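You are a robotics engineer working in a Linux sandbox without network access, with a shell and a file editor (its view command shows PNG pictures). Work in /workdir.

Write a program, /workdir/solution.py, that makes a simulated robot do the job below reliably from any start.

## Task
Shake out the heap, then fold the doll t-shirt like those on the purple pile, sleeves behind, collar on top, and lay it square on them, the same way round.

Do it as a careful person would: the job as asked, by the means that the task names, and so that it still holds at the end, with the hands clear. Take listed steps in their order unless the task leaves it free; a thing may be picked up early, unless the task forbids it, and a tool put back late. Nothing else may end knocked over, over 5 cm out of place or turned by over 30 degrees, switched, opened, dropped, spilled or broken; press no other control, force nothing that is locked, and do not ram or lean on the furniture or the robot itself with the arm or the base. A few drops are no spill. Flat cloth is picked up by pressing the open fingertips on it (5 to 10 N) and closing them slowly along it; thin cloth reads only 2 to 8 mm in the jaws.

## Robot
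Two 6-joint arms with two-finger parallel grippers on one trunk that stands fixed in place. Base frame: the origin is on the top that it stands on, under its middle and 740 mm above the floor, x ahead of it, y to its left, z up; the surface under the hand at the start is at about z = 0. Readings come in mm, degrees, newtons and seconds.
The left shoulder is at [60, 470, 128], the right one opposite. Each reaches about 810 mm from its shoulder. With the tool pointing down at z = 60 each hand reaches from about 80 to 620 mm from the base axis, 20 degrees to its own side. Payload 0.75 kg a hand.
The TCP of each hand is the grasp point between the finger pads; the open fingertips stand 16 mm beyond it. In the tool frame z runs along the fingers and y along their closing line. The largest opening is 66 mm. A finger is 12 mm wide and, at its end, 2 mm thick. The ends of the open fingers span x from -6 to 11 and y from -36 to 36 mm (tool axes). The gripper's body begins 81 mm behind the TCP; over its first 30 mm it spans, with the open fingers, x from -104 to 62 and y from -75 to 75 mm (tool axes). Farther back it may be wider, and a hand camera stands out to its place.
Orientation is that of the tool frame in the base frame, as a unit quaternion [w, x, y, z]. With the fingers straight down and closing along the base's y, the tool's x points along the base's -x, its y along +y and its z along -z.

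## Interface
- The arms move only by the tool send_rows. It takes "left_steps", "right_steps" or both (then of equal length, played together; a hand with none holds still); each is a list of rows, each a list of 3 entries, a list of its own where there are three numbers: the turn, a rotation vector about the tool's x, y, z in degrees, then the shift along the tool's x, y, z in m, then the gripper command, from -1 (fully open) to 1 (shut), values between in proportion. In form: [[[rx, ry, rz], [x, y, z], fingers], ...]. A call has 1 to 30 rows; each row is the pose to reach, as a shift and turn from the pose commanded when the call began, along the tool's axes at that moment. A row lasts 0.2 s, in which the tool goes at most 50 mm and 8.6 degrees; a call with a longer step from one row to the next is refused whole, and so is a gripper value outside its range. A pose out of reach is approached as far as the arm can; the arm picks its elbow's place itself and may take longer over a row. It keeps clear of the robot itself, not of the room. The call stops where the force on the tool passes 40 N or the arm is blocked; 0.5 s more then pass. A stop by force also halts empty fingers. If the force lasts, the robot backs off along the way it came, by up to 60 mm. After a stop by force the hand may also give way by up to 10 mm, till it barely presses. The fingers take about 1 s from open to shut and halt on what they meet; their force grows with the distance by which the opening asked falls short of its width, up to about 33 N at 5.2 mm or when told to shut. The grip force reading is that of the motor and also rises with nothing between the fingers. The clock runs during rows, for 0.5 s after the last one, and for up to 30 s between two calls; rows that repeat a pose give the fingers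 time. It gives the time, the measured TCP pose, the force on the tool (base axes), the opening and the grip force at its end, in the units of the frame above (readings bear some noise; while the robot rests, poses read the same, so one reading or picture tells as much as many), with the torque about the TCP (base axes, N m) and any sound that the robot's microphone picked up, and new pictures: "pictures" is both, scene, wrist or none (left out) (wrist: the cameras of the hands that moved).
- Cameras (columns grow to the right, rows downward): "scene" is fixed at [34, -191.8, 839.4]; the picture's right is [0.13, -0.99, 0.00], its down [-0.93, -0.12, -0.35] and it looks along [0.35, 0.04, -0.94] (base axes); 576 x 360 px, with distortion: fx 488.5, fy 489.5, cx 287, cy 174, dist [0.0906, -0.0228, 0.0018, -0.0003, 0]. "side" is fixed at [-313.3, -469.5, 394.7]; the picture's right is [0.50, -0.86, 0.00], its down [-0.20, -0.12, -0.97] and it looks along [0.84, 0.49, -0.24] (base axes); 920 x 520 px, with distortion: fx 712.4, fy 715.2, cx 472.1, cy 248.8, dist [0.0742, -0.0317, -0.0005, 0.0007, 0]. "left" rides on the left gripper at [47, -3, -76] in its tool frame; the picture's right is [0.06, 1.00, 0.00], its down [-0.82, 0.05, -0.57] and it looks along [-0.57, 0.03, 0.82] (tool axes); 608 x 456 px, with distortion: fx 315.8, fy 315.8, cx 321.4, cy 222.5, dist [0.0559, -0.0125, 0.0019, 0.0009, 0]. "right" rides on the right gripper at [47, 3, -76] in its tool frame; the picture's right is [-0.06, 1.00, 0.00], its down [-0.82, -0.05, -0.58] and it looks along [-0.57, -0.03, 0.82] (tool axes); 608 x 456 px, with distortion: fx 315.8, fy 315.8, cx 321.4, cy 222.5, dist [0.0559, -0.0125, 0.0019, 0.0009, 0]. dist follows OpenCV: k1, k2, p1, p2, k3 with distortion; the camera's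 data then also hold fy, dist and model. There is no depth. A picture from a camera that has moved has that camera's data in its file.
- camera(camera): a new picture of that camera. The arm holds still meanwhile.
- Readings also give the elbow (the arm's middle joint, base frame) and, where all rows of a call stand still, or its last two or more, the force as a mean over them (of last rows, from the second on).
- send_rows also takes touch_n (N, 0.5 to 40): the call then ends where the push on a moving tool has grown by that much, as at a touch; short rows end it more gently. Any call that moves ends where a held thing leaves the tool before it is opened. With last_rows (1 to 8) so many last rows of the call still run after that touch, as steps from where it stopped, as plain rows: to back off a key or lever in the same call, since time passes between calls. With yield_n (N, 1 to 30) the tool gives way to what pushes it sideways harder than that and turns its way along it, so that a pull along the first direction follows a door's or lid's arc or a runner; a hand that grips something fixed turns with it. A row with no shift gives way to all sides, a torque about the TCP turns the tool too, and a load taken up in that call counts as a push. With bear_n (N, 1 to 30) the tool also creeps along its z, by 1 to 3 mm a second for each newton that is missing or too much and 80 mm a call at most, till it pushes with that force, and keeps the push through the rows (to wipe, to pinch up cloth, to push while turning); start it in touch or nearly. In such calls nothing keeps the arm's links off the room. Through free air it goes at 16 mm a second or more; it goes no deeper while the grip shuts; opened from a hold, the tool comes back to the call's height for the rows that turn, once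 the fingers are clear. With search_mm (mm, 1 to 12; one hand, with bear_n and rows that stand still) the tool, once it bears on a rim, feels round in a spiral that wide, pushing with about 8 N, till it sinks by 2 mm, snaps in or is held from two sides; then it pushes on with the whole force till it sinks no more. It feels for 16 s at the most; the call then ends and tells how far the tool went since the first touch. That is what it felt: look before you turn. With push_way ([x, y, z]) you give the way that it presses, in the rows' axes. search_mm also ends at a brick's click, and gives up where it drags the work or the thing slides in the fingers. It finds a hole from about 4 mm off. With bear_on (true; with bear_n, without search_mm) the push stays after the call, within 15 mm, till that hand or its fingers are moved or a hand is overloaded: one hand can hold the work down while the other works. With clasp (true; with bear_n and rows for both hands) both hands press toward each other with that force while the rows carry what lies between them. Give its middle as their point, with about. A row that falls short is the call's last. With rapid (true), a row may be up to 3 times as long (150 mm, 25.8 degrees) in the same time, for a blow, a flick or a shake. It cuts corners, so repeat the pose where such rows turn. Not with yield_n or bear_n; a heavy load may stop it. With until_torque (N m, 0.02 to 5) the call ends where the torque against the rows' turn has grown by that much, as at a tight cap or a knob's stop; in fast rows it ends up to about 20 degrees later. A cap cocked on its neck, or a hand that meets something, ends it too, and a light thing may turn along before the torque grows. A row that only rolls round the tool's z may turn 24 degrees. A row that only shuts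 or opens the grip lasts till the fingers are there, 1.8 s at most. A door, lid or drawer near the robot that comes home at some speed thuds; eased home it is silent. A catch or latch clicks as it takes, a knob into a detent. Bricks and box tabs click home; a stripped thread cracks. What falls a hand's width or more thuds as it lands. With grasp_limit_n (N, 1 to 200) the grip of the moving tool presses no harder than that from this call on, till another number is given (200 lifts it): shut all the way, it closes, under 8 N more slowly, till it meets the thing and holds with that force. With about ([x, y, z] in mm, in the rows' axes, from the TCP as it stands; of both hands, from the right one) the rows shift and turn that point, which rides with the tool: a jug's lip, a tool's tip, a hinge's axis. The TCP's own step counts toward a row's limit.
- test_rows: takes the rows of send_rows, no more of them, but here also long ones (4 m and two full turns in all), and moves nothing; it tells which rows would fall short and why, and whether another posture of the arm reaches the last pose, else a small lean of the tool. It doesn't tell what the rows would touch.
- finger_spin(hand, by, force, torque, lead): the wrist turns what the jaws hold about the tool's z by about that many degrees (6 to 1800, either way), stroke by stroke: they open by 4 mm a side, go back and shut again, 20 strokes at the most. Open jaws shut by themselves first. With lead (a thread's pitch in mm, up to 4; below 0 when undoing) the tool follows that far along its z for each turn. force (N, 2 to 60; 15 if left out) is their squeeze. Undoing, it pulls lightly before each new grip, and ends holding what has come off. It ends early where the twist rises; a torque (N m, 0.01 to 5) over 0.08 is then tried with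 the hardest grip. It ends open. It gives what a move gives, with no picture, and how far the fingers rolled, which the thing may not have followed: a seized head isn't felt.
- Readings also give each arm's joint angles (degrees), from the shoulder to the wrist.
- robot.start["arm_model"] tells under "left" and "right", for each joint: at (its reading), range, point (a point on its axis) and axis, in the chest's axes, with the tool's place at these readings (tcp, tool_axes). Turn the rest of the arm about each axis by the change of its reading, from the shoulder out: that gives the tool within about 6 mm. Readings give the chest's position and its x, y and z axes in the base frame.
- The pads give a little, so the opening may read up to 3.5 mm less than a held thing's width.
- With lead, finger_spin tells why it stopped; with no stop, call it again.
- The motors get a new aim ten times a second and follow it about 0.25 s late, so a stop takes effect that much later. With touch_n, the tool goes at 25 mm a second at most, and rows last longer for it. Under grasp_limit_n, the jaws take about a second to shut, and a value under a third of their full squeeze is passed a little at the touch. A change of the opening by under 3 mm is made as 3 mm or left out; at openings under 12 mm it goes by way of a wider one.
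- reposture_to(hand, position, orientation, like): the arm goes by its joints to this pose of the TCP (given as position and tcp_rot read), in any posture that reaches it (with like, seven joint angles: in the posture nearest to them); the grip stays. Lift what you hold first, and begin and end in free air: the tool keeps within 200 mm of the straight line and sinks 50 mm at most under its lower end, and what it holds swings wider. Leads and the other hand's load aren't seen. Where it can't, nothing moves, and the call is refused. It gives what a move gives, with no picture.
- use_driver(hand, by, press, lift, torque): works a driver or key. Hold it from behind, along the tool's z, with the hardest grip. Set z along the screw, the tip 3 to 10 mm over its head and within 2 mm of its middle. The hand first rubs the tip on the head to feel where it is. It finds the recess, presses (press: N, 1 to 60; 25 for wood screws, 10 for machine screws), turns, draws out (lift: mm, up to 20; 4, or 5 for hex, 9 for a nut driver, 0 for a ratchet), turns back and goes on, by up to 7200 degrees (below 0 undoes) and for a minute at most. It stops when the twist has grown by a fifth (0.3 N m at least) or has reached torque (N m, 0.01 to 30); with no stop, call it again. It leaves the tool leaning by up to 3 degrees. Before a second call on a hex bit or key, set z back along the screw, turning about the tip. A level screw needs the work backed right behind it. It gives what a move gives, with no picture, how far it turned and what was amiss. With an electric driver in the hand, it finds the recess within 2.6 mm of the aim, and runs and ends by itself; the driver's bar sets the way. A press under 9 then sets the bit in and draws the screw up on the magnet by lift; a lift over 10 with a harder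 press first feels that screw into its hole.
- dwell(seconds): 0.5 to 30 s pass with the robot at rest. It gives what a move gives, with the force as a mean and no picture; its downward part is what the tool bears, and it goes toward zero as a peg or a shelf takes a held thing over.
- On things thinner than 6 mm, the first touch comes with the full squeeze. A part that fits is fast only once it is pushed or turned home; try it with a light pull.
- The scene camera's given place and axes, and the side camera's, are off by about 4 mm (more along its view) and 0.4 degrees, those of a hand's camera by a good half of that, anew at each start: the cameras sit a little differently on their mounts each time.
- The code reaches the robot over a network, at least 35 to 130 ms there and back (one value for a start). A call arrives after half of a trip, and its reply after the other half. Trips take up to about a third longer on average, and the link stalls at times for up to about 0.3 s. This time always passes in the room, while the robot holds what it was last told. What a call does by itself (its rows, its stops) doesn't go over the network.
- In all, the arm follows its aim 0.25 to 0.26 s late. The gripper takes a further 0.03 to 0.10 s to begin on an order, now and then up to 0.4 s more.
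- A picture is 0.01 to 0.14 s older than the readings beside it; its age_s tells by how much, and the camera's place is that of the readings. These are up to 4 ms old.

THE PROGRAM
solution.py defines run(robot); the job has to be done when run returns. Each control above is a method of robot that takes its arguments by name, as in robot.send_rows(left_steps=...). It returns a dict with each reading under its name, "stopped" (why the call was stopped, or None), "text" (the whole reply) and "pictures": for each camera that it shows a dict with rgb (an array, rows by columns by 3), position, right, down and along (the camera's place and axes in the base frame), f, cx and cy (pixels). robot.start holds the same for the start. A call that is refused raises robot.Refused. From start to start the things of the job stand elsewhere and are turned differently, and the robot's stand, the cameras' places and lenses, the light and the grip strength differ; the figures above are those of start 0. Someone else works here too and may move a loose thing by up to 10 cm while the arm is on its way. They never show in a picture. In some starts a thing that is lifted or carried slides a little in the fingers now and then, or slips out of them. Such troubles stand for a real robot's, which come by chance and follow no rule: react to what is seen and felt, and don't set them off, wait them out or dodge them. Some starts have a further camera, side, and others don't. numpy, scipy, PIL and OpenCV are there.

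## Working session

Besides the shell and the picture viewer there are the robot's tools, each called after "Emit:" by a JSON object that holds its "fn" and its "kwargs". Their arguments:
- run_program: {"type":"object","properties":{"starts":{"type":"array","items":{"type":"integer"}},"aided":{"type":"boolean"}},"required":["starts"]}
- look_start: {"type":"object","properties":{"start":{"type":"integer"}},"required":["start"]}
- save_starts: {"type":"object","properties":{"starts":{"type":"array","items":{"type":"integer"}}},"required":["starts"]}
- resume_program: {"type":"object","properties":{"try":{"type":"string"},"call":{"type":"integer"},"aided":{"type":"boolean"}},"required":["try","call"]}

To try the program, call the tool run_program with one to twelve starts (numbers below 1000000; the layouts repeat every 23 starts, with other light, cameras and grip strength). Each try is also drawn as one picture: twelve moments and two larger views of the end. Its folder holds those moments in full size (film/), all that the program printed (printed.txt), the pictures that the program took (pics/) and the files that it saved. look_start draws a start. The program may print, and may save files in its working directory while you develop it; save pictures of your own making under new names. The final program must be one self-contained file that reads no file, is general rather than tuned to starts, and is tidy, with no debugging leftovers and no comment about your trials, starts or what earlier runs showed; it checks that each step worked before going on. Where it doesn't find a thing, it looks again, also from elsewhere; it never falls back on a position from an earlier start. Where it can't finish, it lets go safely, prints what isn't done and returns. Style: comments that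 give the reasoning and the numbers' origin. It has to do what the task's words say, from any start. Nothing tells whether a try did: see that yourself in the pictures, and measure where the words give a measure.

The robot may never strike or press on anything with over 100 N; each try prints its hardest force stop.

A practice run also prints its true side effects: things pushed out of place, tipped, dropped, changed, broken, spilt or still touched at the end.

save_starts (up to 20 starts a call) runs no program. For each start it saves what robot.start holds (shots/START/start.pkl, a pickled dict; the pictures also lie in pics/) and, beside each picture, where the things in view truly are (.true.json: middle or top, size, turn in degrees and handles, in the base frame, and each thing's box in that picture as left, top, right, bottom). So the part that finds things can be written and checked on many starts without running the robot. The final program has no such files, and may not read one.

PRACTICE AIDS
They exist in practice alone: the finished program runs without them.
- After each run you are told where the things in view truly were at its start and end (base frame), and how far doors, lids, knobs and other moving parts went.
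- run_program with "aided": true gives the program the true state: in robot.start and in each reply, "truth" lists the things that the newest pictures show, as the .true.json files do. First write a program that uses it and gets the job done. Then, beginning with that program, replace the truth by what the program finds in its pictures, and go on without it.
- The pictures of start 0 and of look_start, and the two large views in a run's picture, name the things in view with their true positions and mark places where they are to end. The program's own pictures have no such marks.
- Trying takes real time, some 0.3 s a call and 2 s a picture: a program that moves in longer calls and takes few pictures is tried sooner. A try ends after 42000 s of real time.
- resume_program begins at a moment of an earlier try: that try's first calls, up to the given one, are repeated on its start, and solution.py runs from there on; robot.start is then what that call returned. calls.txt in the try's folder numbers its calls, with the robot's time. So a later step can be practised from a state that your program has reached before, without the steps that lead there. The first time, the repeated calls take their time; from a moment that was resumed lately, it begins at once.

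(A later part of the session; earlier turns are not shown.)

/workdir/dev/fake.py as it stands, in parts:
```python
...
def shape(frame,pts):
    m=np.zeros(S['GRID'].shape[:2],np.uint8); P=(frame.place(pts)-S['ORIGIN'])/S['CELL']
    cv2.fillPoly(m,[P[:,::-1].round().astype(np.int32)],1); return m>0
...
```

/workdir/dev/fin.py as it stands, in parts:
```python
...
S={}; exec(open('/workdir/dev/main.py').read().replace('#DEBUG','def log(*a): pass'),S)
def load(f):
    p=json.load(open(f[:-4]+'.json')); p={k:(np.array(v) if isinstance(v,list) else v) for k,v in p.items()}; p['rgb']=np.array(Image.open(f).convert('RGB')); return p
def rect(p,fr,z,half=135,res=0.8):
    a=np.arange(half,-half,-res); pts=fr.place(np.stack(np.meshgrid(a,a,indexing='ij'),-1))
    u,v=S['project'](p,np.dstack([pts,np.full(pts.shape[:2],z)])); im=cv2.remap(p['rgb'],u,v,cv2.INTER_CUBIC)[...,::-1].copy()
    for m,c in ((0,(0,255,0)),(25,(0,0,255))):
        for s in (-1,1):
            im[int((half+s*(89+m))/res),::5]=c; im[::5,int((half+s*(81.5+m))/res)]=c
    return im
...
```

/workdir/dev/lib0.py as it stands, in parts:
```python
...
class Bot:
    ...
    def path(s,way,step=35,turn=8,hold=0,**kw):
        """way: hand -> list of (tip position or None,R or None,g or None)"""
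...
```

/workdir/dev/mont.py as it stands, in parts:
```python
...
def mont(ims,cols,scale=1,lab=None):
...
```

View /workdir/view/a.png

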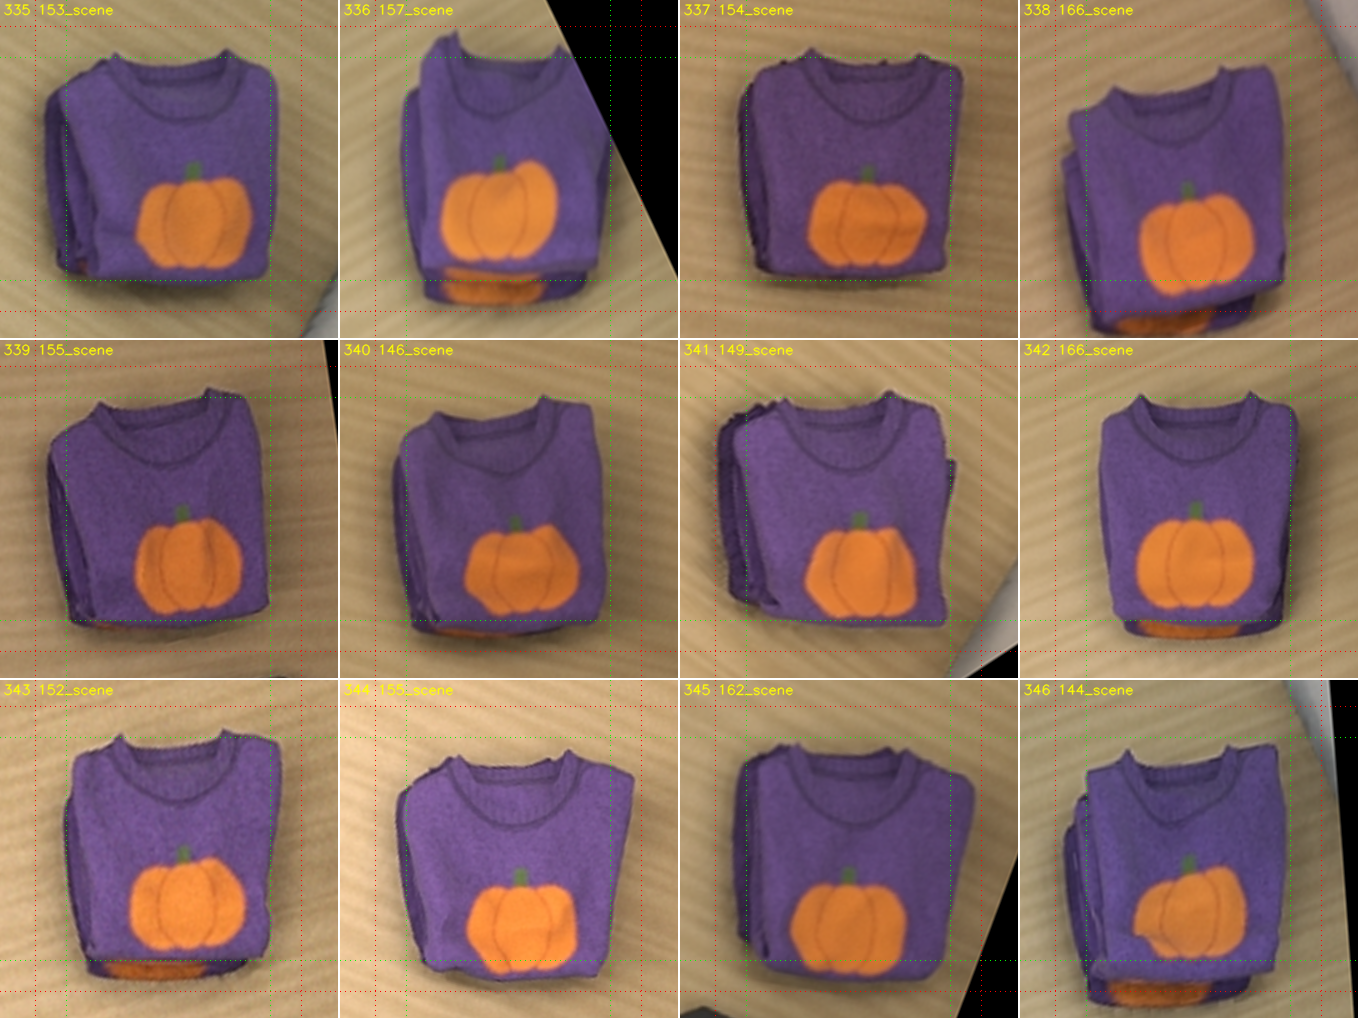

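```bash
cd /workdir && cmp solution.py dev/final_068.py && (python3 -m pyflakes solution.py 2>&1 | head; true); python3 - <<'EOF'
import ast,re
s=open('/workdir/solution.py').read(); t=ast.parse(s)
names=[n.id for n in ast.walk(t) if isinstance(n,ast.Name) and isinstance(n.ctx,ast.Load)]+[n.attr for n in ast.walk(t) if isinstance(n,ast.Attribute)]
for n in ast.walk(t):
    if isinstance(n,(ast.FunctionDef,ast.ClassDef)) and n.name not in names and not n.name.startswith('__'): print('unused def',n.name)
    if isinstance(n,ast.Name) and isinstance(n.ctx,ast.Store) and n.id not in names and n.id!='_': print('unused name',n.id,n.lineno)
for f in ast.walk(t):
    if isinstance(f,ast.FunctionDef):
        ld={n.id for n in ast.walk(f) if isinstance(n,ast.Name) and isinstance(n.ctx,ast.Load)}
        for n in ast.walk(f):
            if isinstance(n,ast.Name) and isinstance(n.ctx,ast.Store) and n.id not in ld and n.id!='_': print('unused local',f.name,n.id)
            if isinstance(n,ast.ExceptHandler) and n.name and n.name not in ld: print('unused exc',f.name)
        for a in f.args.args:
            if a.arg not in ld and a.arg!='self': print('unused arg',f.name,a.arg)
for i,l in enumerate(s.split('\n'),1):
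    if re.search(r'\b(trial|earlier run|truth|open\(|debug|start \d|pickle|imwrite)',l,re.I): print(i,l)
print(s.count('print('),'prints', max(map(len,s.split('\n'))))
EOF
```

```text
python3.13: No module named pyflakes
unused def run
8 prints 120
```

```bash
cd /workdir && cmp solution.py dev/final_068.py && echo same && wc -l solution.py && ls && cat dev/fin.py
```

```text
same
1378 solution.py
dev
pics
runs
shots
solution.py
start0
view
"""end views of a final-build run: the last picture that shows the stack, rectified in its fitted frame"""
import sys,glob,json,numpy as np,cv2
from PIL import Image
sys.path.insert(0,'/workdir/dev'); from mont import mont
S={}; exec(open('/workdir/dev/main.py').read().replace('#DEBUG','def log(*a): pass'),S)
def load(f):
    p=json.load(open(f[:-4]+'.json')); p={k:(np.array(v) if isinstance(v,list) else v) for k,v in p.items()}; p['rgb']=np.array(Image.open(f).convert('RGB')); return p
def rect(p,fr,z,half=135,res=0.8):
    a=np.arange(half,-half,-res); pts=fr.place(np.stack(np.meshgrid(a,a,indexing='ij'),-1))
    u,v=S['project'](p,np.dstack([pts,np.full(pts.shape[:2],z)])); im=cv2.remap(p['rgb'],u,v,cv2.INTER_CUBIC)[...,::-1].copy()
    for m,c in ((0,(0,255,0)),(25,(0,0,255))):
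        for s in (-1,1):
            im[int((half+s*(89+m))/res),::5]=c; im[::5,int((half+s*(81.5+m))/res)]=c
    return im
if __name__=='__main__':
    run=sys.argv[1]; ims=[];lab=[]
    for item in sys.argv[3:]:
        n,x,y,a=item.split(','); fr=S['Frame']((float(x),float(y)),float(a)+90)
        fs=[f for f in sorted(glob.glob(f'/workdir/runs/{run}_start{n}/pics/*.png')) if 'side' not in f]
        ims.append(rect(load(fs[-1]),fr,52.0)); lab.append(n+' '+fs[-1].split('/')[-1][:-4])
    cv2.imwrite('/workdir/view/a.png',mont(ims,int(sys.argv[2]),1,lab))
```

Emit:
{"fn": "run_program", "kwargs": {"starts": [347,348,349,350,351,352,353,354,355,356,357,358]}}

```text
start 347: the program ran to its end; ended at 255 s after 128 calls; force stops 0; side effects: none; picture: runs/069_start347/film.png
truly, at the start (base frame, mm): purple doll t-shirt middle [373.0, -123.0, 21.0], its own corners (two of the hem, then the upper outer ends) [[323.0, -210.0, 2.0], [371.0, -188.0, 21.0], [477.0, -189.0, 3.0], [323.0, -37.0, 1.0]], the middle of its top edge [463.0, -140.0, 8.0], 27% lying open; blue eye middle [314.0, 353.0, 64.0], turned -90.0 degrees; blue eye middle [314.0, 317.0, 64.0], turned -90.0 degrees; folded doll t-shirt middle [263.0, -432.0, 30.0], turned -84.0 degrees; leaflet middle [589.0, 335.0, 133.0], turned -90.0 degrees; folded doll t-shirt middle [273.0, -425.0, 10.0], turned -86.0 degrees; scrap tray middle [235.0, 200.0, 11.0], turned -86.0 degrees
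truly, at the end (base frame, mm): purple doll t-shirt middle [267.0, -424.0, 54.0], its own corners (two of the hem, then the upper outer ends) [[328.0, -398.0, 50.0], [329.0, -440.0, 50.0], [299.0, -441.0, 62.0], [303.0, -420.0, 55.0]], the middle of its top edge [361.0, -418.0, 43.0], 28% lying open; blue eye middle [314.0, 353.0, 64.0], turned -90.0 degrees; blue eye middle [314.0, 317.0, 64.0], turned -90.0 degrees; scrap tray middle [235.0, 200.0, 11.0], turned -86.0 degrees; leaflet middle [589.0, 335.0, 133.0], turned -90.0 degrees; folded doll t-shirt middle [283.0, -423.0, 30.0], turned -87.0 degrees; folded doll t-shirt middle [282.0, -421.0, 10.0], turned -85.0 degrees
The shirt lies folded on the pile.

start 348: the program ran to its end; ended at 264 s after 134 calls; force stops 0; side effects: none; picture: runs/069_start348/film.png
truly, at the start (base frame, mm): purple doll t-shirt middle [383.0, -135.0, 21.0], its own corners (two of the hem, then the upper outer ends) [[299.0, -189.0, 2.0], [351.0, -192.0, 21.0], [444.0, -242.0, 3.0], [380.0, -35.0, 1.0]], the middle of its top edge [455.0, -192.0, 8.0], 27% lying open; scrap tray middle [235.0, 200.0, 11.0], turned -86.0 degrees; folded doll t-shirt middle [301.0, -444.0, 30.0], turned -82.0 degrees; folded doll t-shirt middle [311.0, -435.0, 10.0], turned -85.0 degrees; blue eye middle [314.0, 317.0, 64.0], turned -90.0 degrees
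truly, at the end (base frame, mm): purple doll t-shirt middle [296.0, -441.0, 52.0], its own corners (two of the hem, then the upper outer ends) [[371.0, -400.0, 45.0], [355.0, -471.0, 50.0], [345.0, -420.0, 47.0], [329.0, -463.0, 52.0]], the middle of its top edge [383.0, -417.0, 42.0], 30% lying open; blue eye middle [314.0, 317.0, 64.0], turned -90.0 degrees; scrap tray middle [235.0, 200.0, 11.0], turned -86.0 degrees; leaflet middle [589.0, 335.0, 133.0], turned -90.0 degrees; folded doll t-shirt middle [321.0, -436.0, 30.0], turned -79.0 degrees; folded doll t-shirt middle [323.0, -427.0, 10.0], turned -81.0 degrees
The shirt lies folded on the pile.

start 349: the program ran to its end; ended at 256 s after 124 calls; force stops 0; side effects: none; picture: runs/069_start349/film.png
truly, at the start (base frame, mm): purple doll t-shirt middle [297.0, -161.0, 21.0], its own corners (two of the hem, then the upper outer ends) [[255.0, -252.0, 2.0], [301.0, -226.0, 21.0], [406.0, -218.0, 3.0], [240.0, -79.0, 1.0]], the middle of its top edge [388.0, -170.0, 8.0], 26% lying open; blue eye middle [314.0, 353.0, 64.0], turned -90.0 degrees; folded doll t-shirt middle [339.0, -481.0, 30.0], turned -104.0 degrees; blue eye middle [314.0, 317.0, 64.0], turned -90.0 degrees; folded doll t-shirt middle [348.0, -487.0, 10.0], turned -107.0 degrees; leaflet middle [589.0, 335.0, 133.0], turned -90.0 degrees; scrap tray middle [235.0, 200.0, 11.0], turned -86.0 degrees
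truly, at the end (base frame, mm): purple doll t-shirt middle [326.0, -474.0, 53.0], its own corners (two of the hem, then the upper outer ends) [[411.0, -443.0, 49.0], [377.0, -504.0, 48.0], [364.0, -515.0, 55.0], [356.0, -509.0, 63.0]], the middle of its top edge [420.0, -488.0, 46.0], 30% lying open; blue eye middle [314.0, 353.0, 64.0], turned -90.0 degrees; blue eye middle [314.0, 317.0, 64.0], turned -90.0 degrees; scrap tray middle [235.0, 200.0, 11.0], turned -86.0 degrees; leaflet middle [589.0, 335.0, 133.0], turned -90.0 degrees; folded doll t-shirt middle [335.0, -472.0, 30.0], turned -103.0 degrees; folded doll t-shirt middle [334.0, -479.0, 10.0], turned -100.0 degrees
The shirt lies folded on the pile.

start 350: the program ran to its end; ended at 251 s after 126 calls; force stops 0; side effects: none; picture: runs/069_start350/film.png
truly, at the start (base frame, mm): purple doll t-shirt middle [311.0, -184.0, 21.0], its own corners (two of the hem, then the upper outer ends) [[251.0, -264.0, 2.0], [301.0, -248.0, 21.0], [406.0, -262.0, 3.0], [272.0, -92.0, 1.0]], the middle of its top edge [398.0, -212.0, 8.0], 27% lying open; blue eye middle [314.0, 353.0, 64.0], turned -90.0 degrees; folded doll t-shirt middle [325.0, -430.0, 30.0], turned -92.0 degrees; blue eye middle [314.0, 317.0, 64.0], turned -90.0 degrees; folded doll t-shirt middle [333.0, -430.0, 10.0], turned -95.0 degrees; leaflet middle [589.0, 335.0, 133.0], turned -90.0 degrees; scrap tray middle [235.0, 200.0, 11.0], turned -86.0 degrees
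truly, at the end (base frame, mm): purple doll t-shirt middle [320.0, -425.0, 53.0], its own corners (two of the hem, then the upper outer ends) [[394.0, -409.0, 51.0], [391.0, -468.0, 47.0], [324.0, -442.0, 70.0], [352.0, -420.0, 45.0]], the middle of its top edge [410.0, -430.0, 42.0], 28% lying open; blue eye middle [314.0, 353.0, 64.0], turned -90.0 degrees; blue eye middle [314.0, 317.0, 64.0], turned -90.0 degrees; scrap tray middle [235.0, 200.0, 11.0], turned -86.0 degrees; leaflet middle [589.0, 335.0, 133.0], turned -90.0 degrees; folded doll t-shirt middle [332.0, -418.0, 30.0], turned -92.0 degrees; folded doll t-shirt middle [330.0, -422.0, 10.0], turned -92.0 degrees
The shirt lies folded on the pile.

start 351: the program ran to its end; ended at 252 s after 132 calls; force stops 0; side effects: none; picture: runs/069_start351/film.png
truly, at the start (base frame, mm): purple doll t-shirt middle [358.0, -202.0, 21.0], its own corners (two of the hem, then the upper outer ends) [[282.0, -268.0, 2.0], [335.0, -263.0, 21.0], [434.0, -298.0, 3.0], [339.0, -104.0, 1.0]], the middle of its top edge [437.0, -247.0, 8.0], 27% lying open; blue eye middle [314.0, 353.0, 64.0], turned -90.0 degrees; blue eye middle [314.0, 317.0, 64.0], turned -90.0 degrees; leaflet middle [589.0, 335.0, 133.0], turned -90.0 degrees; folded doll t-shirt middle [392.0, -431.0, 30.0], turned -105.0 degrees; folded doll t-shirt middle [400.0, -438.0, 10.0], turned -108.0 degrees; scrap tray middle [235.0, 200.0, 11.0], turned -86.0 degrees
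truly, at the end (base frame, mm): purple doll t-shirt middle [376.0, -433.0, 52.0], its own corners (two of the hem, then the upper outer ends) [[457.0, -415.0, 48.0], [427.0, -477.0, 50.0], [412.0, -424.0, 45.0], [397.0, -481.0, 56.0]], the middle of its top edge [467.0, -456.0, 42.0], 30% lying open; blue eye middle [314.0, 353.0, 64.0], turned -90.0 degrees; blue eye middle [314.0, 317.0, 64.0], turned -90.0 degrees; scrap tray middle [235.0, 200.0, 11.0], turned -86.0 degrees; leaflet middle [589.0, 335.0, 133.0], turned -90.0 degrees; folded doll t-shirt middle [390.0, -439.0, 30.0], turned -109.0 degrees; folded doll t-shirt middle [383.0, -443.0, 10.0], turned -105.0 degrees
The shirt lies folded on the pile.

start 352: the program ran to its end; ended at 237 s after 119 calls; force stops 0; side effects: none; picture: runs/069_start352/film.png
truly, at the start (base frame, mm): purple doll t-shirt middle [397.0, -196.0, 21.0], its own corners (two of the hem, then the upper outer ends) [[328.0, -270.0, 2.0], [380.0, -260.0, 21.0], [482.0, -285.0, 3.0], [368.0, -101.0, 1.0]], the middle of its top edge [480.0, -234.0, 8.0], 26% lying open; scrap tray middle [235.0, 200.0, 11.0], turned -86.0 degrees; folded doll t-shirt middle [437.0, -415.0, 30.0], turned -52.0 degrees; folded doll t-shirt middle [439.0, -409.0, 10.0], turned -54.0 degrees
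truly, at the end (base frame, mm): purple doll t-shirt middle [414.0, -417.0, 53.0], its own corners (two of the hem, then the upper outer ends) [[450.0, -350.0, 48.0], [475.0, -395.0, 49.0], [429.0, -391.0, 46.0], [452.0, -412.0, 55.0]], the middle of its top edge [478.0, -355.0, 45.0], 28% lying open; blue eye middle [314.0, 317.0, 64.0], turned -90.0 degrees; scrap tray middle [235.0, 200.0, 11.0], turned -86.0 degrees; leaflet middle [589.0, 335.0, 133.0], turned -90.0 degrees; folded doll t-shirt middle [426.0, -410.0, 30.0], turned -50.0 degrees; folded doll t-shirt middle [423.0, -412.0, 10.0], turned -51.0 degrees
The shirt lies folded on the pile.

start 353: the program ran to its end; ended at 264 s after 128 calls; force stops 0; side effects: none; picture: runs/069_start353/film.png
truly, at the start (base frame, mm): purple doll t-shirt middle [363.0, -123.0, 21.0], its own corners (two of the hem, then the upper outer ends) [[305.0, -205.0, 2.0], [355.0, -188.0, 21.0], [460.0, -198.0, 3.0], [321.0, -32.0, 1.0]], the middle of its top edge [451.0, -148.0, 8.0], 26% lying open; blue eye middle [314.0, 353.0, 64.0], turned -90.0 degrees; blue eye middle [314.0, 317.0, 64.0], turned -90.0 degrees; leaflet middle [589.0, 335.0, 133.0], turned -90.0 degrees; folded doll t-shirt middle [375.0, -488.0, 30.0], turned -107.0 degrees; folded doll t-shirt middle [383.0, -494.0, 10.0], turned -110.0 degrees; scrap tray middle [235.0, 200.0, 11.0], turned -86.0 degrees
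truly, at the end (base frame, mm): purple doll t-shirt middle [367.0, -486.0, 53.0], its own corners (two of the hem, then the upper outer ends) [[440.0, -456.0, 46.0], [424.0, -534.0, 49.0], [402.0, -480.0, 55.0], [396.0, -482.0, 58.0]], the middle of its top edge [459.0, -510.0, 43.0], 29% lying open; blue eye middle [314.0, 353.0, 64.0], turned -90.0 degrees; blue eye middle [314.0, 317.0, 64.0], turned -90.0 degrees; scrap tray middle [235.0, 200.0, 11.0], turned -86.0 degrees; leaflet middle [589.0, 335.0, 133.0], turned -90.0 degrees; folded doll t-shirt middle [387.0, -487.0, 30.0], turned -104.0 degrees; folded doll t-shirt middle [381.0, -495.0, 10.0], turned -102.0 degrees
The shirt lies folded on the pile.

start 354: the program ran to its end; ended at 259 s after 122 calls; force stops 0; side effects: none; picture: runs/069_start354/film.png
truly, at the start (base frame, mm): purple doll t-shirt middle [370.0, -113.0, 21.0], its own corners (two of the hem, then the upper outer ends) [[319.0, -199.0, 2.0], [368.0, -178.0, 21.0], [473.0, -180.0, 3.0], [321.0, -26.0, 1.0]], the middle of its top edge [460.0, -131.0, 8.0], 27% lying open; scrap tray middle [235.0, 200.0, 11.0], turned -86.0 degrees; blue eye middle [314.0, 317.0, 64.0], turned -90.0 degrees; folded doll t-shirt middle [410.0, -411.0, 30.0], turned -61.0 degrees; folded doll t-shirt middle [415.0, -401.0, 10.0], turned -64.0 degrees; blue eye middle [314.0, 353.0, 64.0], turned -90.0 degrees
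truly, at the end (base frame, mm): purple doll t-shirt middle [400.0, -413.0, 52.0], its own corners (two of the hem, then the upper outer ends) [[457.0, -367.0, 50.0], [475.0, -407.0, 49.0], [428.0, -368.0, 50.0], [444.0, -439.0, 53.0]], the middle of its top edge [481.0, -373.0, 42.0], 28% lying open; blue eye middle [314.0, 353.0, 64.0], turned -90.0 degrees; blue eye middle [314.0, 317.0, 64.0], turned -90.0 degrees; scrap tray middle [235.0, 200.0, 11.0], turned -86.0 degrees; leaflet middle [589.0, 335.0, 133.0], turned -90.0 degrees; folded doll t-shirt middle [414.0, -399.0, 30.0], turned -57.0 degrees; folded doll t-shirt middle [407.0, -398.0, 10.0], turned -63.0 degrees
The shirt lies folded on the pile.

start 355: the program ran to its end; ended at 286 s after 145 calls; force stops 0; side effects: none; picture: runs/069_start355/film.png
truly, at the start (base frame, mm): purple doll t-shirt middle [326.0, -125.0, 21.0], its own corners (two of the hem, then the upper outer ends) [[254.0, -195.0, 2.0], [306.0, -188.0, 21.0], [407.0, -218.0, 3.0], [302.0, -28.0, 1.0]], the middle of its top edge [407.0, -167.0, 8.0], 27% lying open; blue eye middle [314.0, 353.0, 64.0], turned -90.0 degrees; blue eye middle [314.0, 317.0, 64.0], turned -90.0 degrees; leaflet middle [589.0, 335.0, 133.0], turned -90.0 degrees; folded doll t-shirt middle [377.0, -479.0, 30.0], turned -112.0 degrees; folded doll t-shirt middle [385.0, -483.0, 10.0], turned -115.0 degrees; scrap tray middle [235.0, 200.0, 11.0], turned -86.0 degrees
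truly, at the end (base frame, mm): purple doll t-shirt middle [368.0, -482.0, 53.0], its own corners (two of the hem, then the upper outer ends) [[445.0, -490.0, 50.0], [421.0, -530.0, 50.0], [390.0, -497.0, 46.0], [383.0, -500.0, 58.0]], the middle of its top edge [452.0, -512.0, 43.0], 28% lying open; blue eye middle [314.0, 353.0, 64.0], turned -90.0 degrees; blue eye middle [314.0, 317.0, 64.0], turned -90.0 degrees; scrap tray middle [235.0, 200.0, 11.0], turned -86.0 degrees; leaflet middle [589.0, 335.0, 133.0], turned -90.0 degrees; folded doll t-shirt middle [385.0, -483.0, 30.0], turned -113.0 degrees; folded doll t-shirt middle [381.0, -492.0, 10.0], turned -113.0 degrees
The shirt lies folded on the pile.

start 356: the program ran to its end; ended at 338 s after 166 calls; force stops 0; side effects: none; picture: runs/069_start356/film.png
truly, at the start (base frame, mm): purple doll t-shirt middle [390.0, -195.0, 21.0], its own corners (two of the hem, then the upper outer ends) [[303.0, -243.0, 2.0], [355.0, -250.0, 21.0], [445.0, -305.0, 3.0], [393.0, -95.0, 1.0]], the middle of its top edge [459.0, -256.0, 8.0], 26% lying open; folded doll t-shirt middle [390.0, -464.0, 30.0], turned -111.0 degrees; scrap tray middle [285.0, 200.0, 11.0], turned -86.0 degrees; folded doll t-shirt middle [398.0, -469.0, 10.0], turned -114.0 degrees; leaflet middle [639.0, 335.0, 133.0], turned -90.0 degrees
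truly, at the end (base frame, mm): purple doll t-shirt middle [376.0, -460.0, 53.0], its own corners (two of the hem, then the upper outer ends) [[411.0, -494.0, 44.0], [411.0, -532.0, 44.0], [437.0, -416.0, 41.0], [410.0, -476.0, 53.0]], the middle of its top edge [475.0, -484.0, 42.0], 30% lying open; scrap tray middle [285.0, 200.0, 11.0], turned -86.0 degrees; folded doll t-shirt middle [401.0, -458.0, 30.0], turned -111.0 degrees; leaflet middle [639.0, 335.0, 133.0], turned -90.0 degrees; folded doll t-shirt middle [398.0, -466.0, 10.0], turned -113.0 degrees
The shirt lies folded on the pile.

start 357: the program ran to its end; ended at 248 s after 124 calls; force stops 0; side effects: none; picture: runs/069_start357/film.png
truly, at the start (base frame, mm): purple doll t-shirt middle [354.0, -100.0, 21.0], its own corners (two of the hem, then the upper outer ends) [[279.0, -167.0, 2.0], [331.0, -162.0, 21.0], [431.0, -196.0, 3.0], [334.0, -3.0, 1.0]], the middle of its top edge [434.0, -145.0, 8.0], 27% lying open; blue eye middle [314.0, 353.0, 64.0], turned -90.0 degrees; folded doll t-shirt middle [346.0, -471.0, 30.0], turned -79.0 degrees; blue eye middle [314.0, 317.0, 64.0], turned -90.0 degrees; folded doll t-shirt middle [355.0, -459.0, 10.0], turned -81.0 degrees; leaflet middle [589.0, 335.0, 133.0], turned -90.0 degrees; scrap tray middle [235.0, 200.0, 11.0], turned -86.0 degrees
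truly, at the end (base frame, mm): purple doll t-shirt middle [331.0, -470.0, 53.0], its own corners (two of the hem, then the upper outer ends) [[397.0, -435.0, 50.0], [391.0, -479.0, 49.0], [365.0, -458.0, 45.0], [378.0, -496.0, 59.0]], the middle of its top edge [419.0, -448.0, 43.0], 29% lying open; blue eye middle [314.0, 353.0, 64.0], turned -90.0 degrees; blue eye middle [314.0, 317.0, 64.0], turned -90.0 degrees; scrap tray middle [235.0, 200.0, 11.0], turned -86.0 degrees; leaflet middle [589.0, 335.0, 133.0], turned -90.0 degrees; folded doll t-shirt middle [343.0, -466.0, 30.0], turned -76.0 degrees; folded doll t-shirt middle [347.0, -457.0, 10.0], turned -80.0 degrees
The shirt lies folded on the pile.

start 358: the program ran to its end; ended at 279 s after 135 calls; force stops 0; side effects: none; picture: runs/069_start358/film.png
truly, at the start (base frame, mm): purple doll t-shirt middle [307.0, -136.0, 21.0], its own corners (two of the hem, then the upper outer ends) [[258.0, -223.0, 2.0], [305.0, -201.0, 21.0], [411.0, -202.0, 3.0], [257.0, -50.0, 1.0]], the middle of its top edge [397.0, -153.0, 8.0], 26% lying open; folded doll t-shirt middle [430.0, -455.0, 30.0], turned -65.0 degrees; blue eye middle [314.0, 353.0, 64.0], turned -90.0 degrees; folded doll t-shirt middle [435.0, -443.0, 10.0], turned -67.0 degrees; blue eye middle [314.0, 317.0, 64.0], turned -90.0 degrees; leaflet middle [589.0, 335.0, 133.0], turned -90.0 degrees; scrap tray middle [235.0, 200.0, 11.0], turned -86.0 degrees
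truly, at the end (base frame, mm): purple doll t-shirt middle [421.0, -457.0, 54.0], its own corners (two of the hem, then the upper outer ends) [[467.0, -401.0, 54.0], [498.0, -441.0, 51.0], [446.0, -478.0, 59.0], [468.0, -447.0, 52.0]], the middle of its top edge [503.0, -422.0, 42.0], 28% lying open; blue eye middle [314.0, 353.0, 64.0], turned -90.0 degrees; blue eye middle [314.0, 317.0, 64.0], turned -90.0 degrees; scrap tray middle [235.0, 200.0, 11.0], turned -86.0 degrees; leaflet middle [589.0, 335.0, 133.0], turned -90.0 degrees; folded doll t-shirt middle [433.0, -447.0, 30.0], turned -61.0 degrees; folded doll t-shirt middle [432.0, -444.0, 10.0], turned -64.0 degrees
The shirt lies folded on the pile.
```

```bash
cd /workdir && python3 dev/fin.py 069 4 347,283,-423,-87 348,321,-436,-79 349,335,-472,-103 350,332,-418,-92 351,390,-439,-109 352,426,-410,-50 353,387,-487,-104 354,414,-399,-57 355,385,-483,-113 356,401,-458,-111 357,343,-466,-76 358,433,-447,-61 && for n in $(seq 347 358); do echo "== $n"; cat runs/069_start$n/printed.txt; done; ls runs/069_start356 runs/069_start356/film
```

```text
== 347
The shirt lies folded on the pile.
== 348
The shirt lies folded on the pile.
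== 349
The shirt lies folded on the pile.
== 350
The shirt lies folded on the pile.
== 351
The shirt lies folded on the pile.
== 352
The shirt lies folded on the pile.
== 353
The shirt lies folded on the pile.
== 354
The shirt lies folded on the pile.
== 355
The shirt lies folded on the pile.
== 356
The shirt lies folded on the pile.
== 357
The shirt lies folded on the pile.
== 358
The shirt lies folded on the pile.
runs/069_start356:
calls.txt
film
film.png
pics
printed.txt
solution.py

runs/069_start356/film:
00_0s.png
01_14s.png
02_48s.png
03_72s.png
04_102s.png
05_130s.png
06_162s.png
07_193s.png
08_220s.png
09_266s.png
10_312s.png
11_338s.png
```

View /workdir/view/a.png

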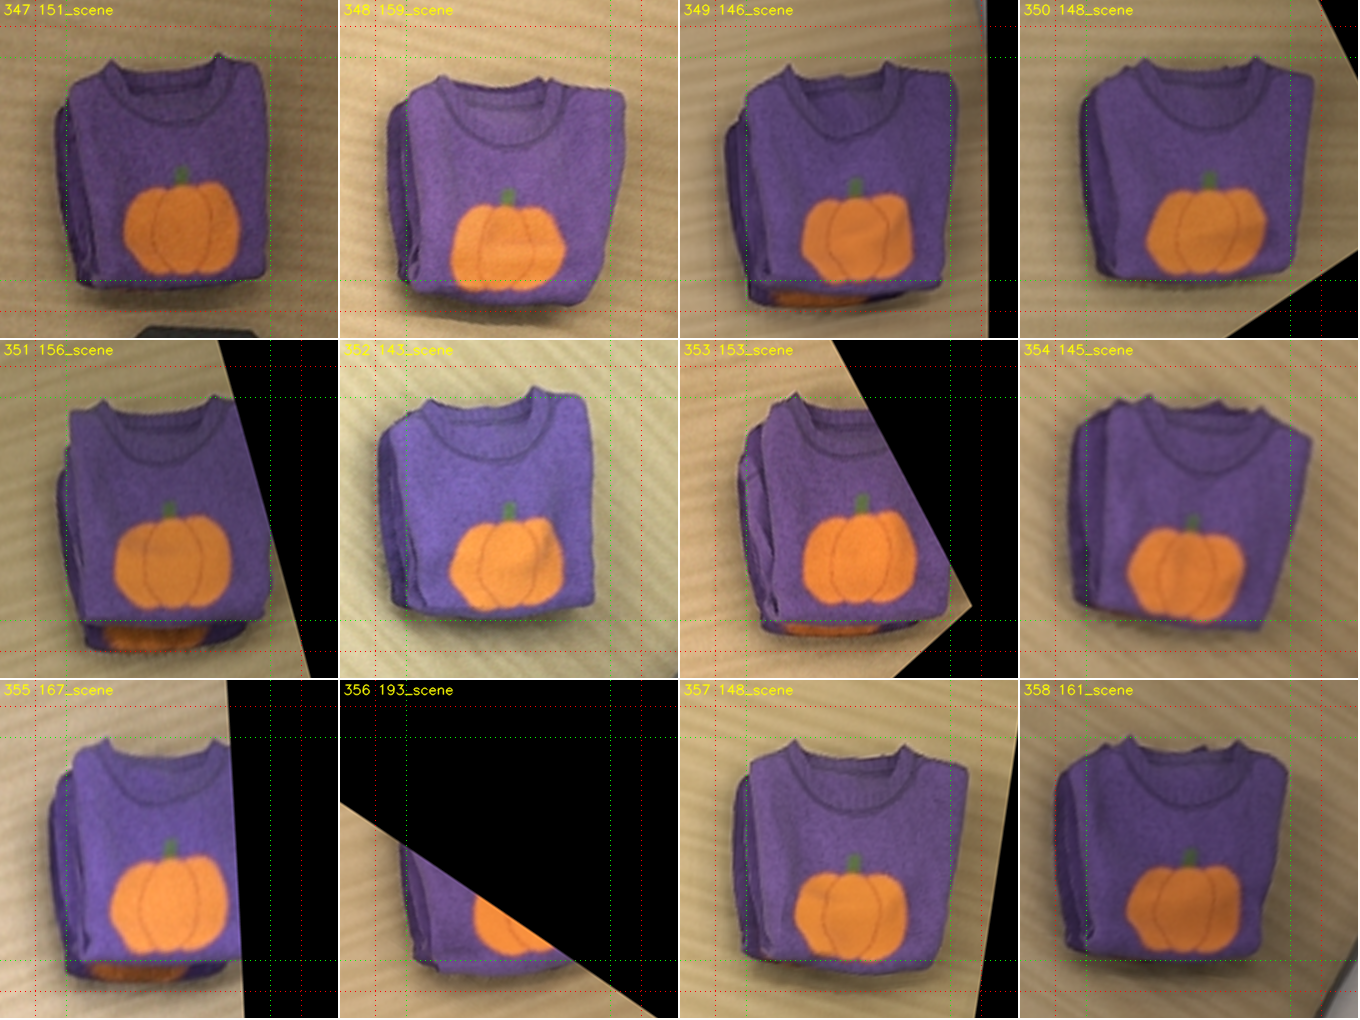

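View /workdir/runs/069_start356/film.png

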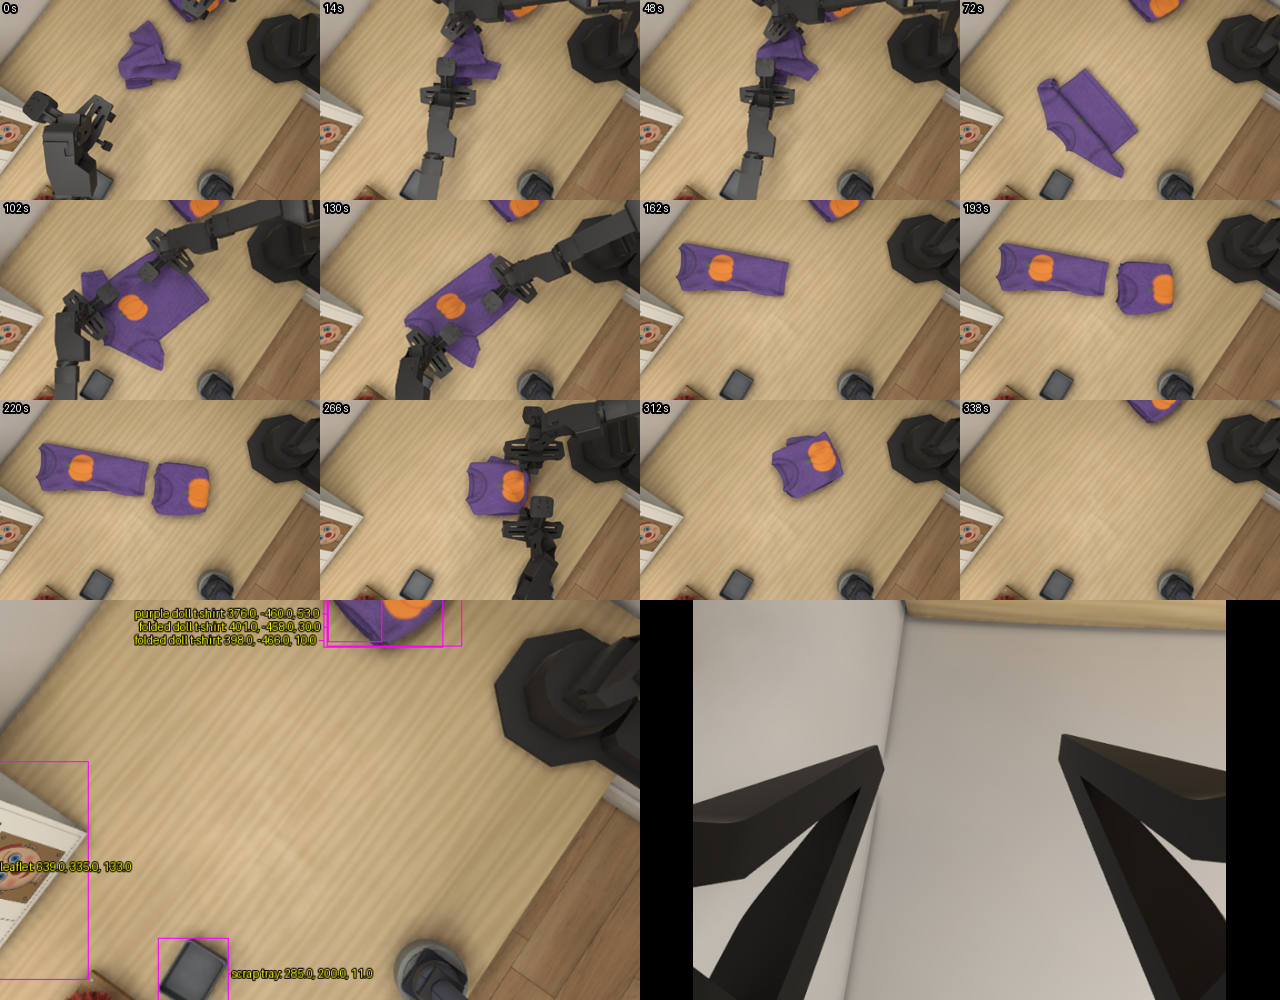

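```bash
cd /workdir && for n in 351 353 355 356; do echo == $n; ls runs/069_start$n/pics/*.png | tail -8; done; python3 -c "
from PIL import Image
print(Image.open('runs/069_start356/film.png').size)"
```

```text
== 351
runs/069_start351/pics/111_right.png
runs/069_start351/pics/120_scene.png
runs/069_start351/pics/124_scene.png
runs/069_start351/pics/128_scene.png
runs/069_start351/pics/135_scene.png
runs/069_start351/pics/143_scene.png
runs/069_start351/pics/154_scene.png
runs/069_start351/pics/156_scene.png
== 353
runs/069_start353/pics/107_left.png
runs/069_start353/pics/113_left.png
runs/069_start353/pics/122_scene.png
runs/069_start353/pics/126_scene.png
runs/069_start353/pics/133_scene.png
runs/069_start353/pics/141_scene.png
runs/069_start353/pics/151_scene.png
runs/069_start353/pics/153_scene.png
== 355
runs/069_start355/pics/120_left.png
runs/069_start355/pics/129_scene.png
runs/069_start355/pics/133_scene.png
runs/069_start355/pics/139_scene.png
runs/069_start355/pics/147_scene.png
runs/069_start355/pics/153_scene.png
runs/069_start355/pics/165_scene.png
runs/069_start355/pics/167_scene.png
== 356
runs/069_start356/pics/155_scene.png
runs/069_start356/pics/159_scene.png
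runs/069_start356/pics/163_scene.png
runs/069_start356/pics/169_scene.png
runs/069_start356/pics/177_scene.png
runs/069_start356/pics/189_scene.png
runs/069_start356/pics/191_right.png
runs/069_start356/pics/193_scene.png
(1280, 1000)
```

```bash
cd /workdir && python3 - <<'E'
import sys,cv2,numpy as np
sys.path.insert(0,'dev')
from fin import *
ims=[];lab=[]
fr=S['Frame']((401.,-458.),-111+90)
ims.append(rect(load('runs/069_start356/pics/191_right.png'),fr,52.0)); lab.append('356 191_right rect')
for f in ['356/pics/191_right','356/pics/177_scene','351/pics/143_scene','353/pics/141_scene','355/pics/153_scene']:
    im=cv2.imread(f'runs/069_start{f}.png'); h,w=im.shape[:2]
    if 'scene' in f:
        hsv=cv2.cvtColor(im,cv2.COLOR_BGR2HSV); m=((hsv[...,0]>118)&(hsv[...,0]<150)&(hsv[...,1]>70)).astype(np.uint8)
        n,l,st,c=cv2.connectedComponentsWithStats(m); k=1+np.argmax(st[1:,4]); cx,cy=c[k]
        im=cv2.getRectSubPix(im,(170,170),(float(cx),float(cy)))
    else:
        im=im[:, (w-h)//2:(w+h)//2]
    ims.append(cv2.resize(im,(338,338),interpolation=cv2.INTER_CUBIC)); lab.append(f.replace('/pics/',' '))
cv2.imwrite('view/b.png',mont(ims,3,1,lab))
E
```

```text
(no output)
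```

View /workdir/view/b.png

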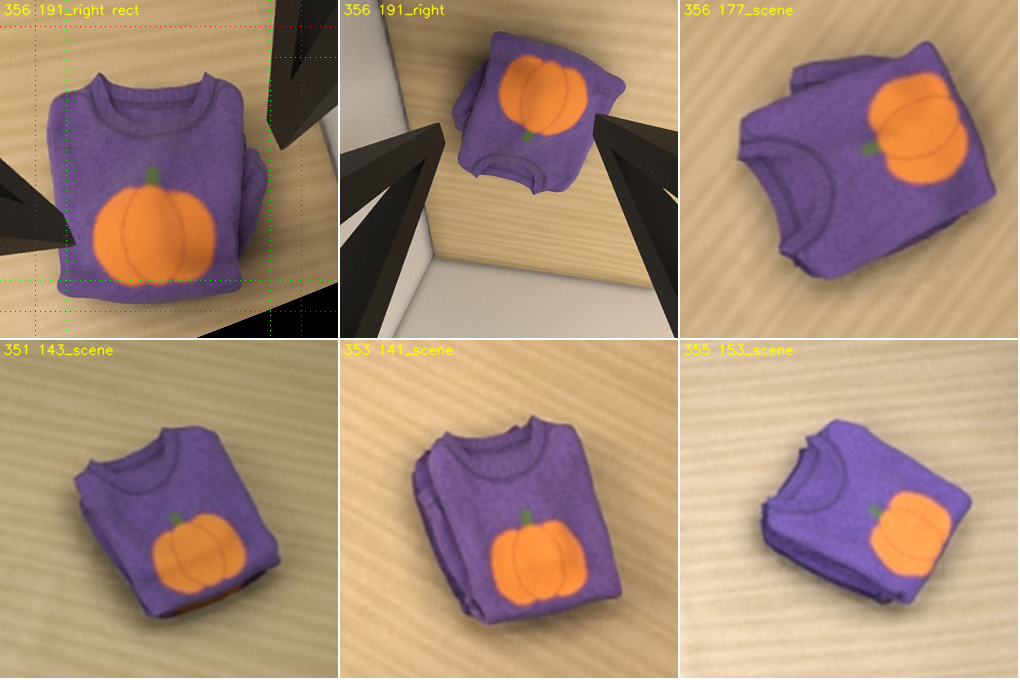

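```bash
cd /workdir && head -5 runs/069_start356/calls.txt | cut -c1-260; echo ...; grep -il -E "thud|slip|left the|leaves|dropp|blocked|force" runs/06[89]_start*/calls.txt | head -30; echo; cut -c1-170 runs/069_start356/calls.txt | sed -n 1,75p
```

```text
1 2.5 s send_rows
2 2.5 s camera
3 5.9 s send_rows
4 6.0 s camera
5 8.4 s send_rows
...

1 2.5 s send_rows
2 2.5 s camera
3 5.9 s send_rows
4 6.0 s camera
5 8.4 s send_rows
6 8.5 s camera
7 12.5 s send_rows
8 12.7 s camera
9 12.8 s camera
10 14.0 s send_rows
11 14.8 s send_rows
12 17.2 s send_rows
13 19.7 s send_rows
14 24.4 s send_rows
15 26.4 s send_rows
16 27.2 s send_rows
17 28.0 s send_rows
18 30.4 s send_rows
19 34.2 s send_rows
20 36.3 s send_rows
21 37.1 s send_rows
22 37.9 s send_rows
23 40.3 s send_rows
24 47.7 s send_rows
25 53.7 s send_rows
26 54.8 s send_rows
27 58.1 s send_rows
28 64.2 s send_rows
29 66.4 s send_rows
30 71.8 s send_rows
31 71.9 s camera
32 75.7 s send_rows
33 80.2 s send_rows
34 84.0 s send_rows
35 84.1 s camera
36 87.8 s send_rows
37 87.8 s camera
38 88.0 s camera
39 89.0 s send_rows
40 89.8 s send_rows
41 92.2 s send_rows
42 94.6 s send_rows
43 102.2 s send_rows
44 105.2 s send_rows
45 108.5 s send_rows
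46 110.8 s send_rows
47 114.3 s send_rows
48 114.4 s camera
49 118.1 s send_rows
50 118.2 s camera
51 118.4 s camera
52 119.3 s send_rows
53 120.1 s send_rows
54 122.5 s send_rows
55 125.1 s send_rows
56 129.7 s send_rows
57 132.6 s send_rows
58 135.9 s send_rows
59 138.1 s send_rows
60 141.6 s send_rows
61 141.7 s camera
62 147.4 s send_rows
63 153.8 s send_rows
64 160.1 s send_rows
65 160.2 s camera
66 162.4 s send_rows
67 162.4 s camera
68 164.5 s send_rows
69 164.6 s camera
70 167.4 s send_rows
71 168.6 s send_rows
72 170.0 s send_rows
73 171.2 s send_rows
74 172.2 s send_rows
75 173.6 s send_rows
```

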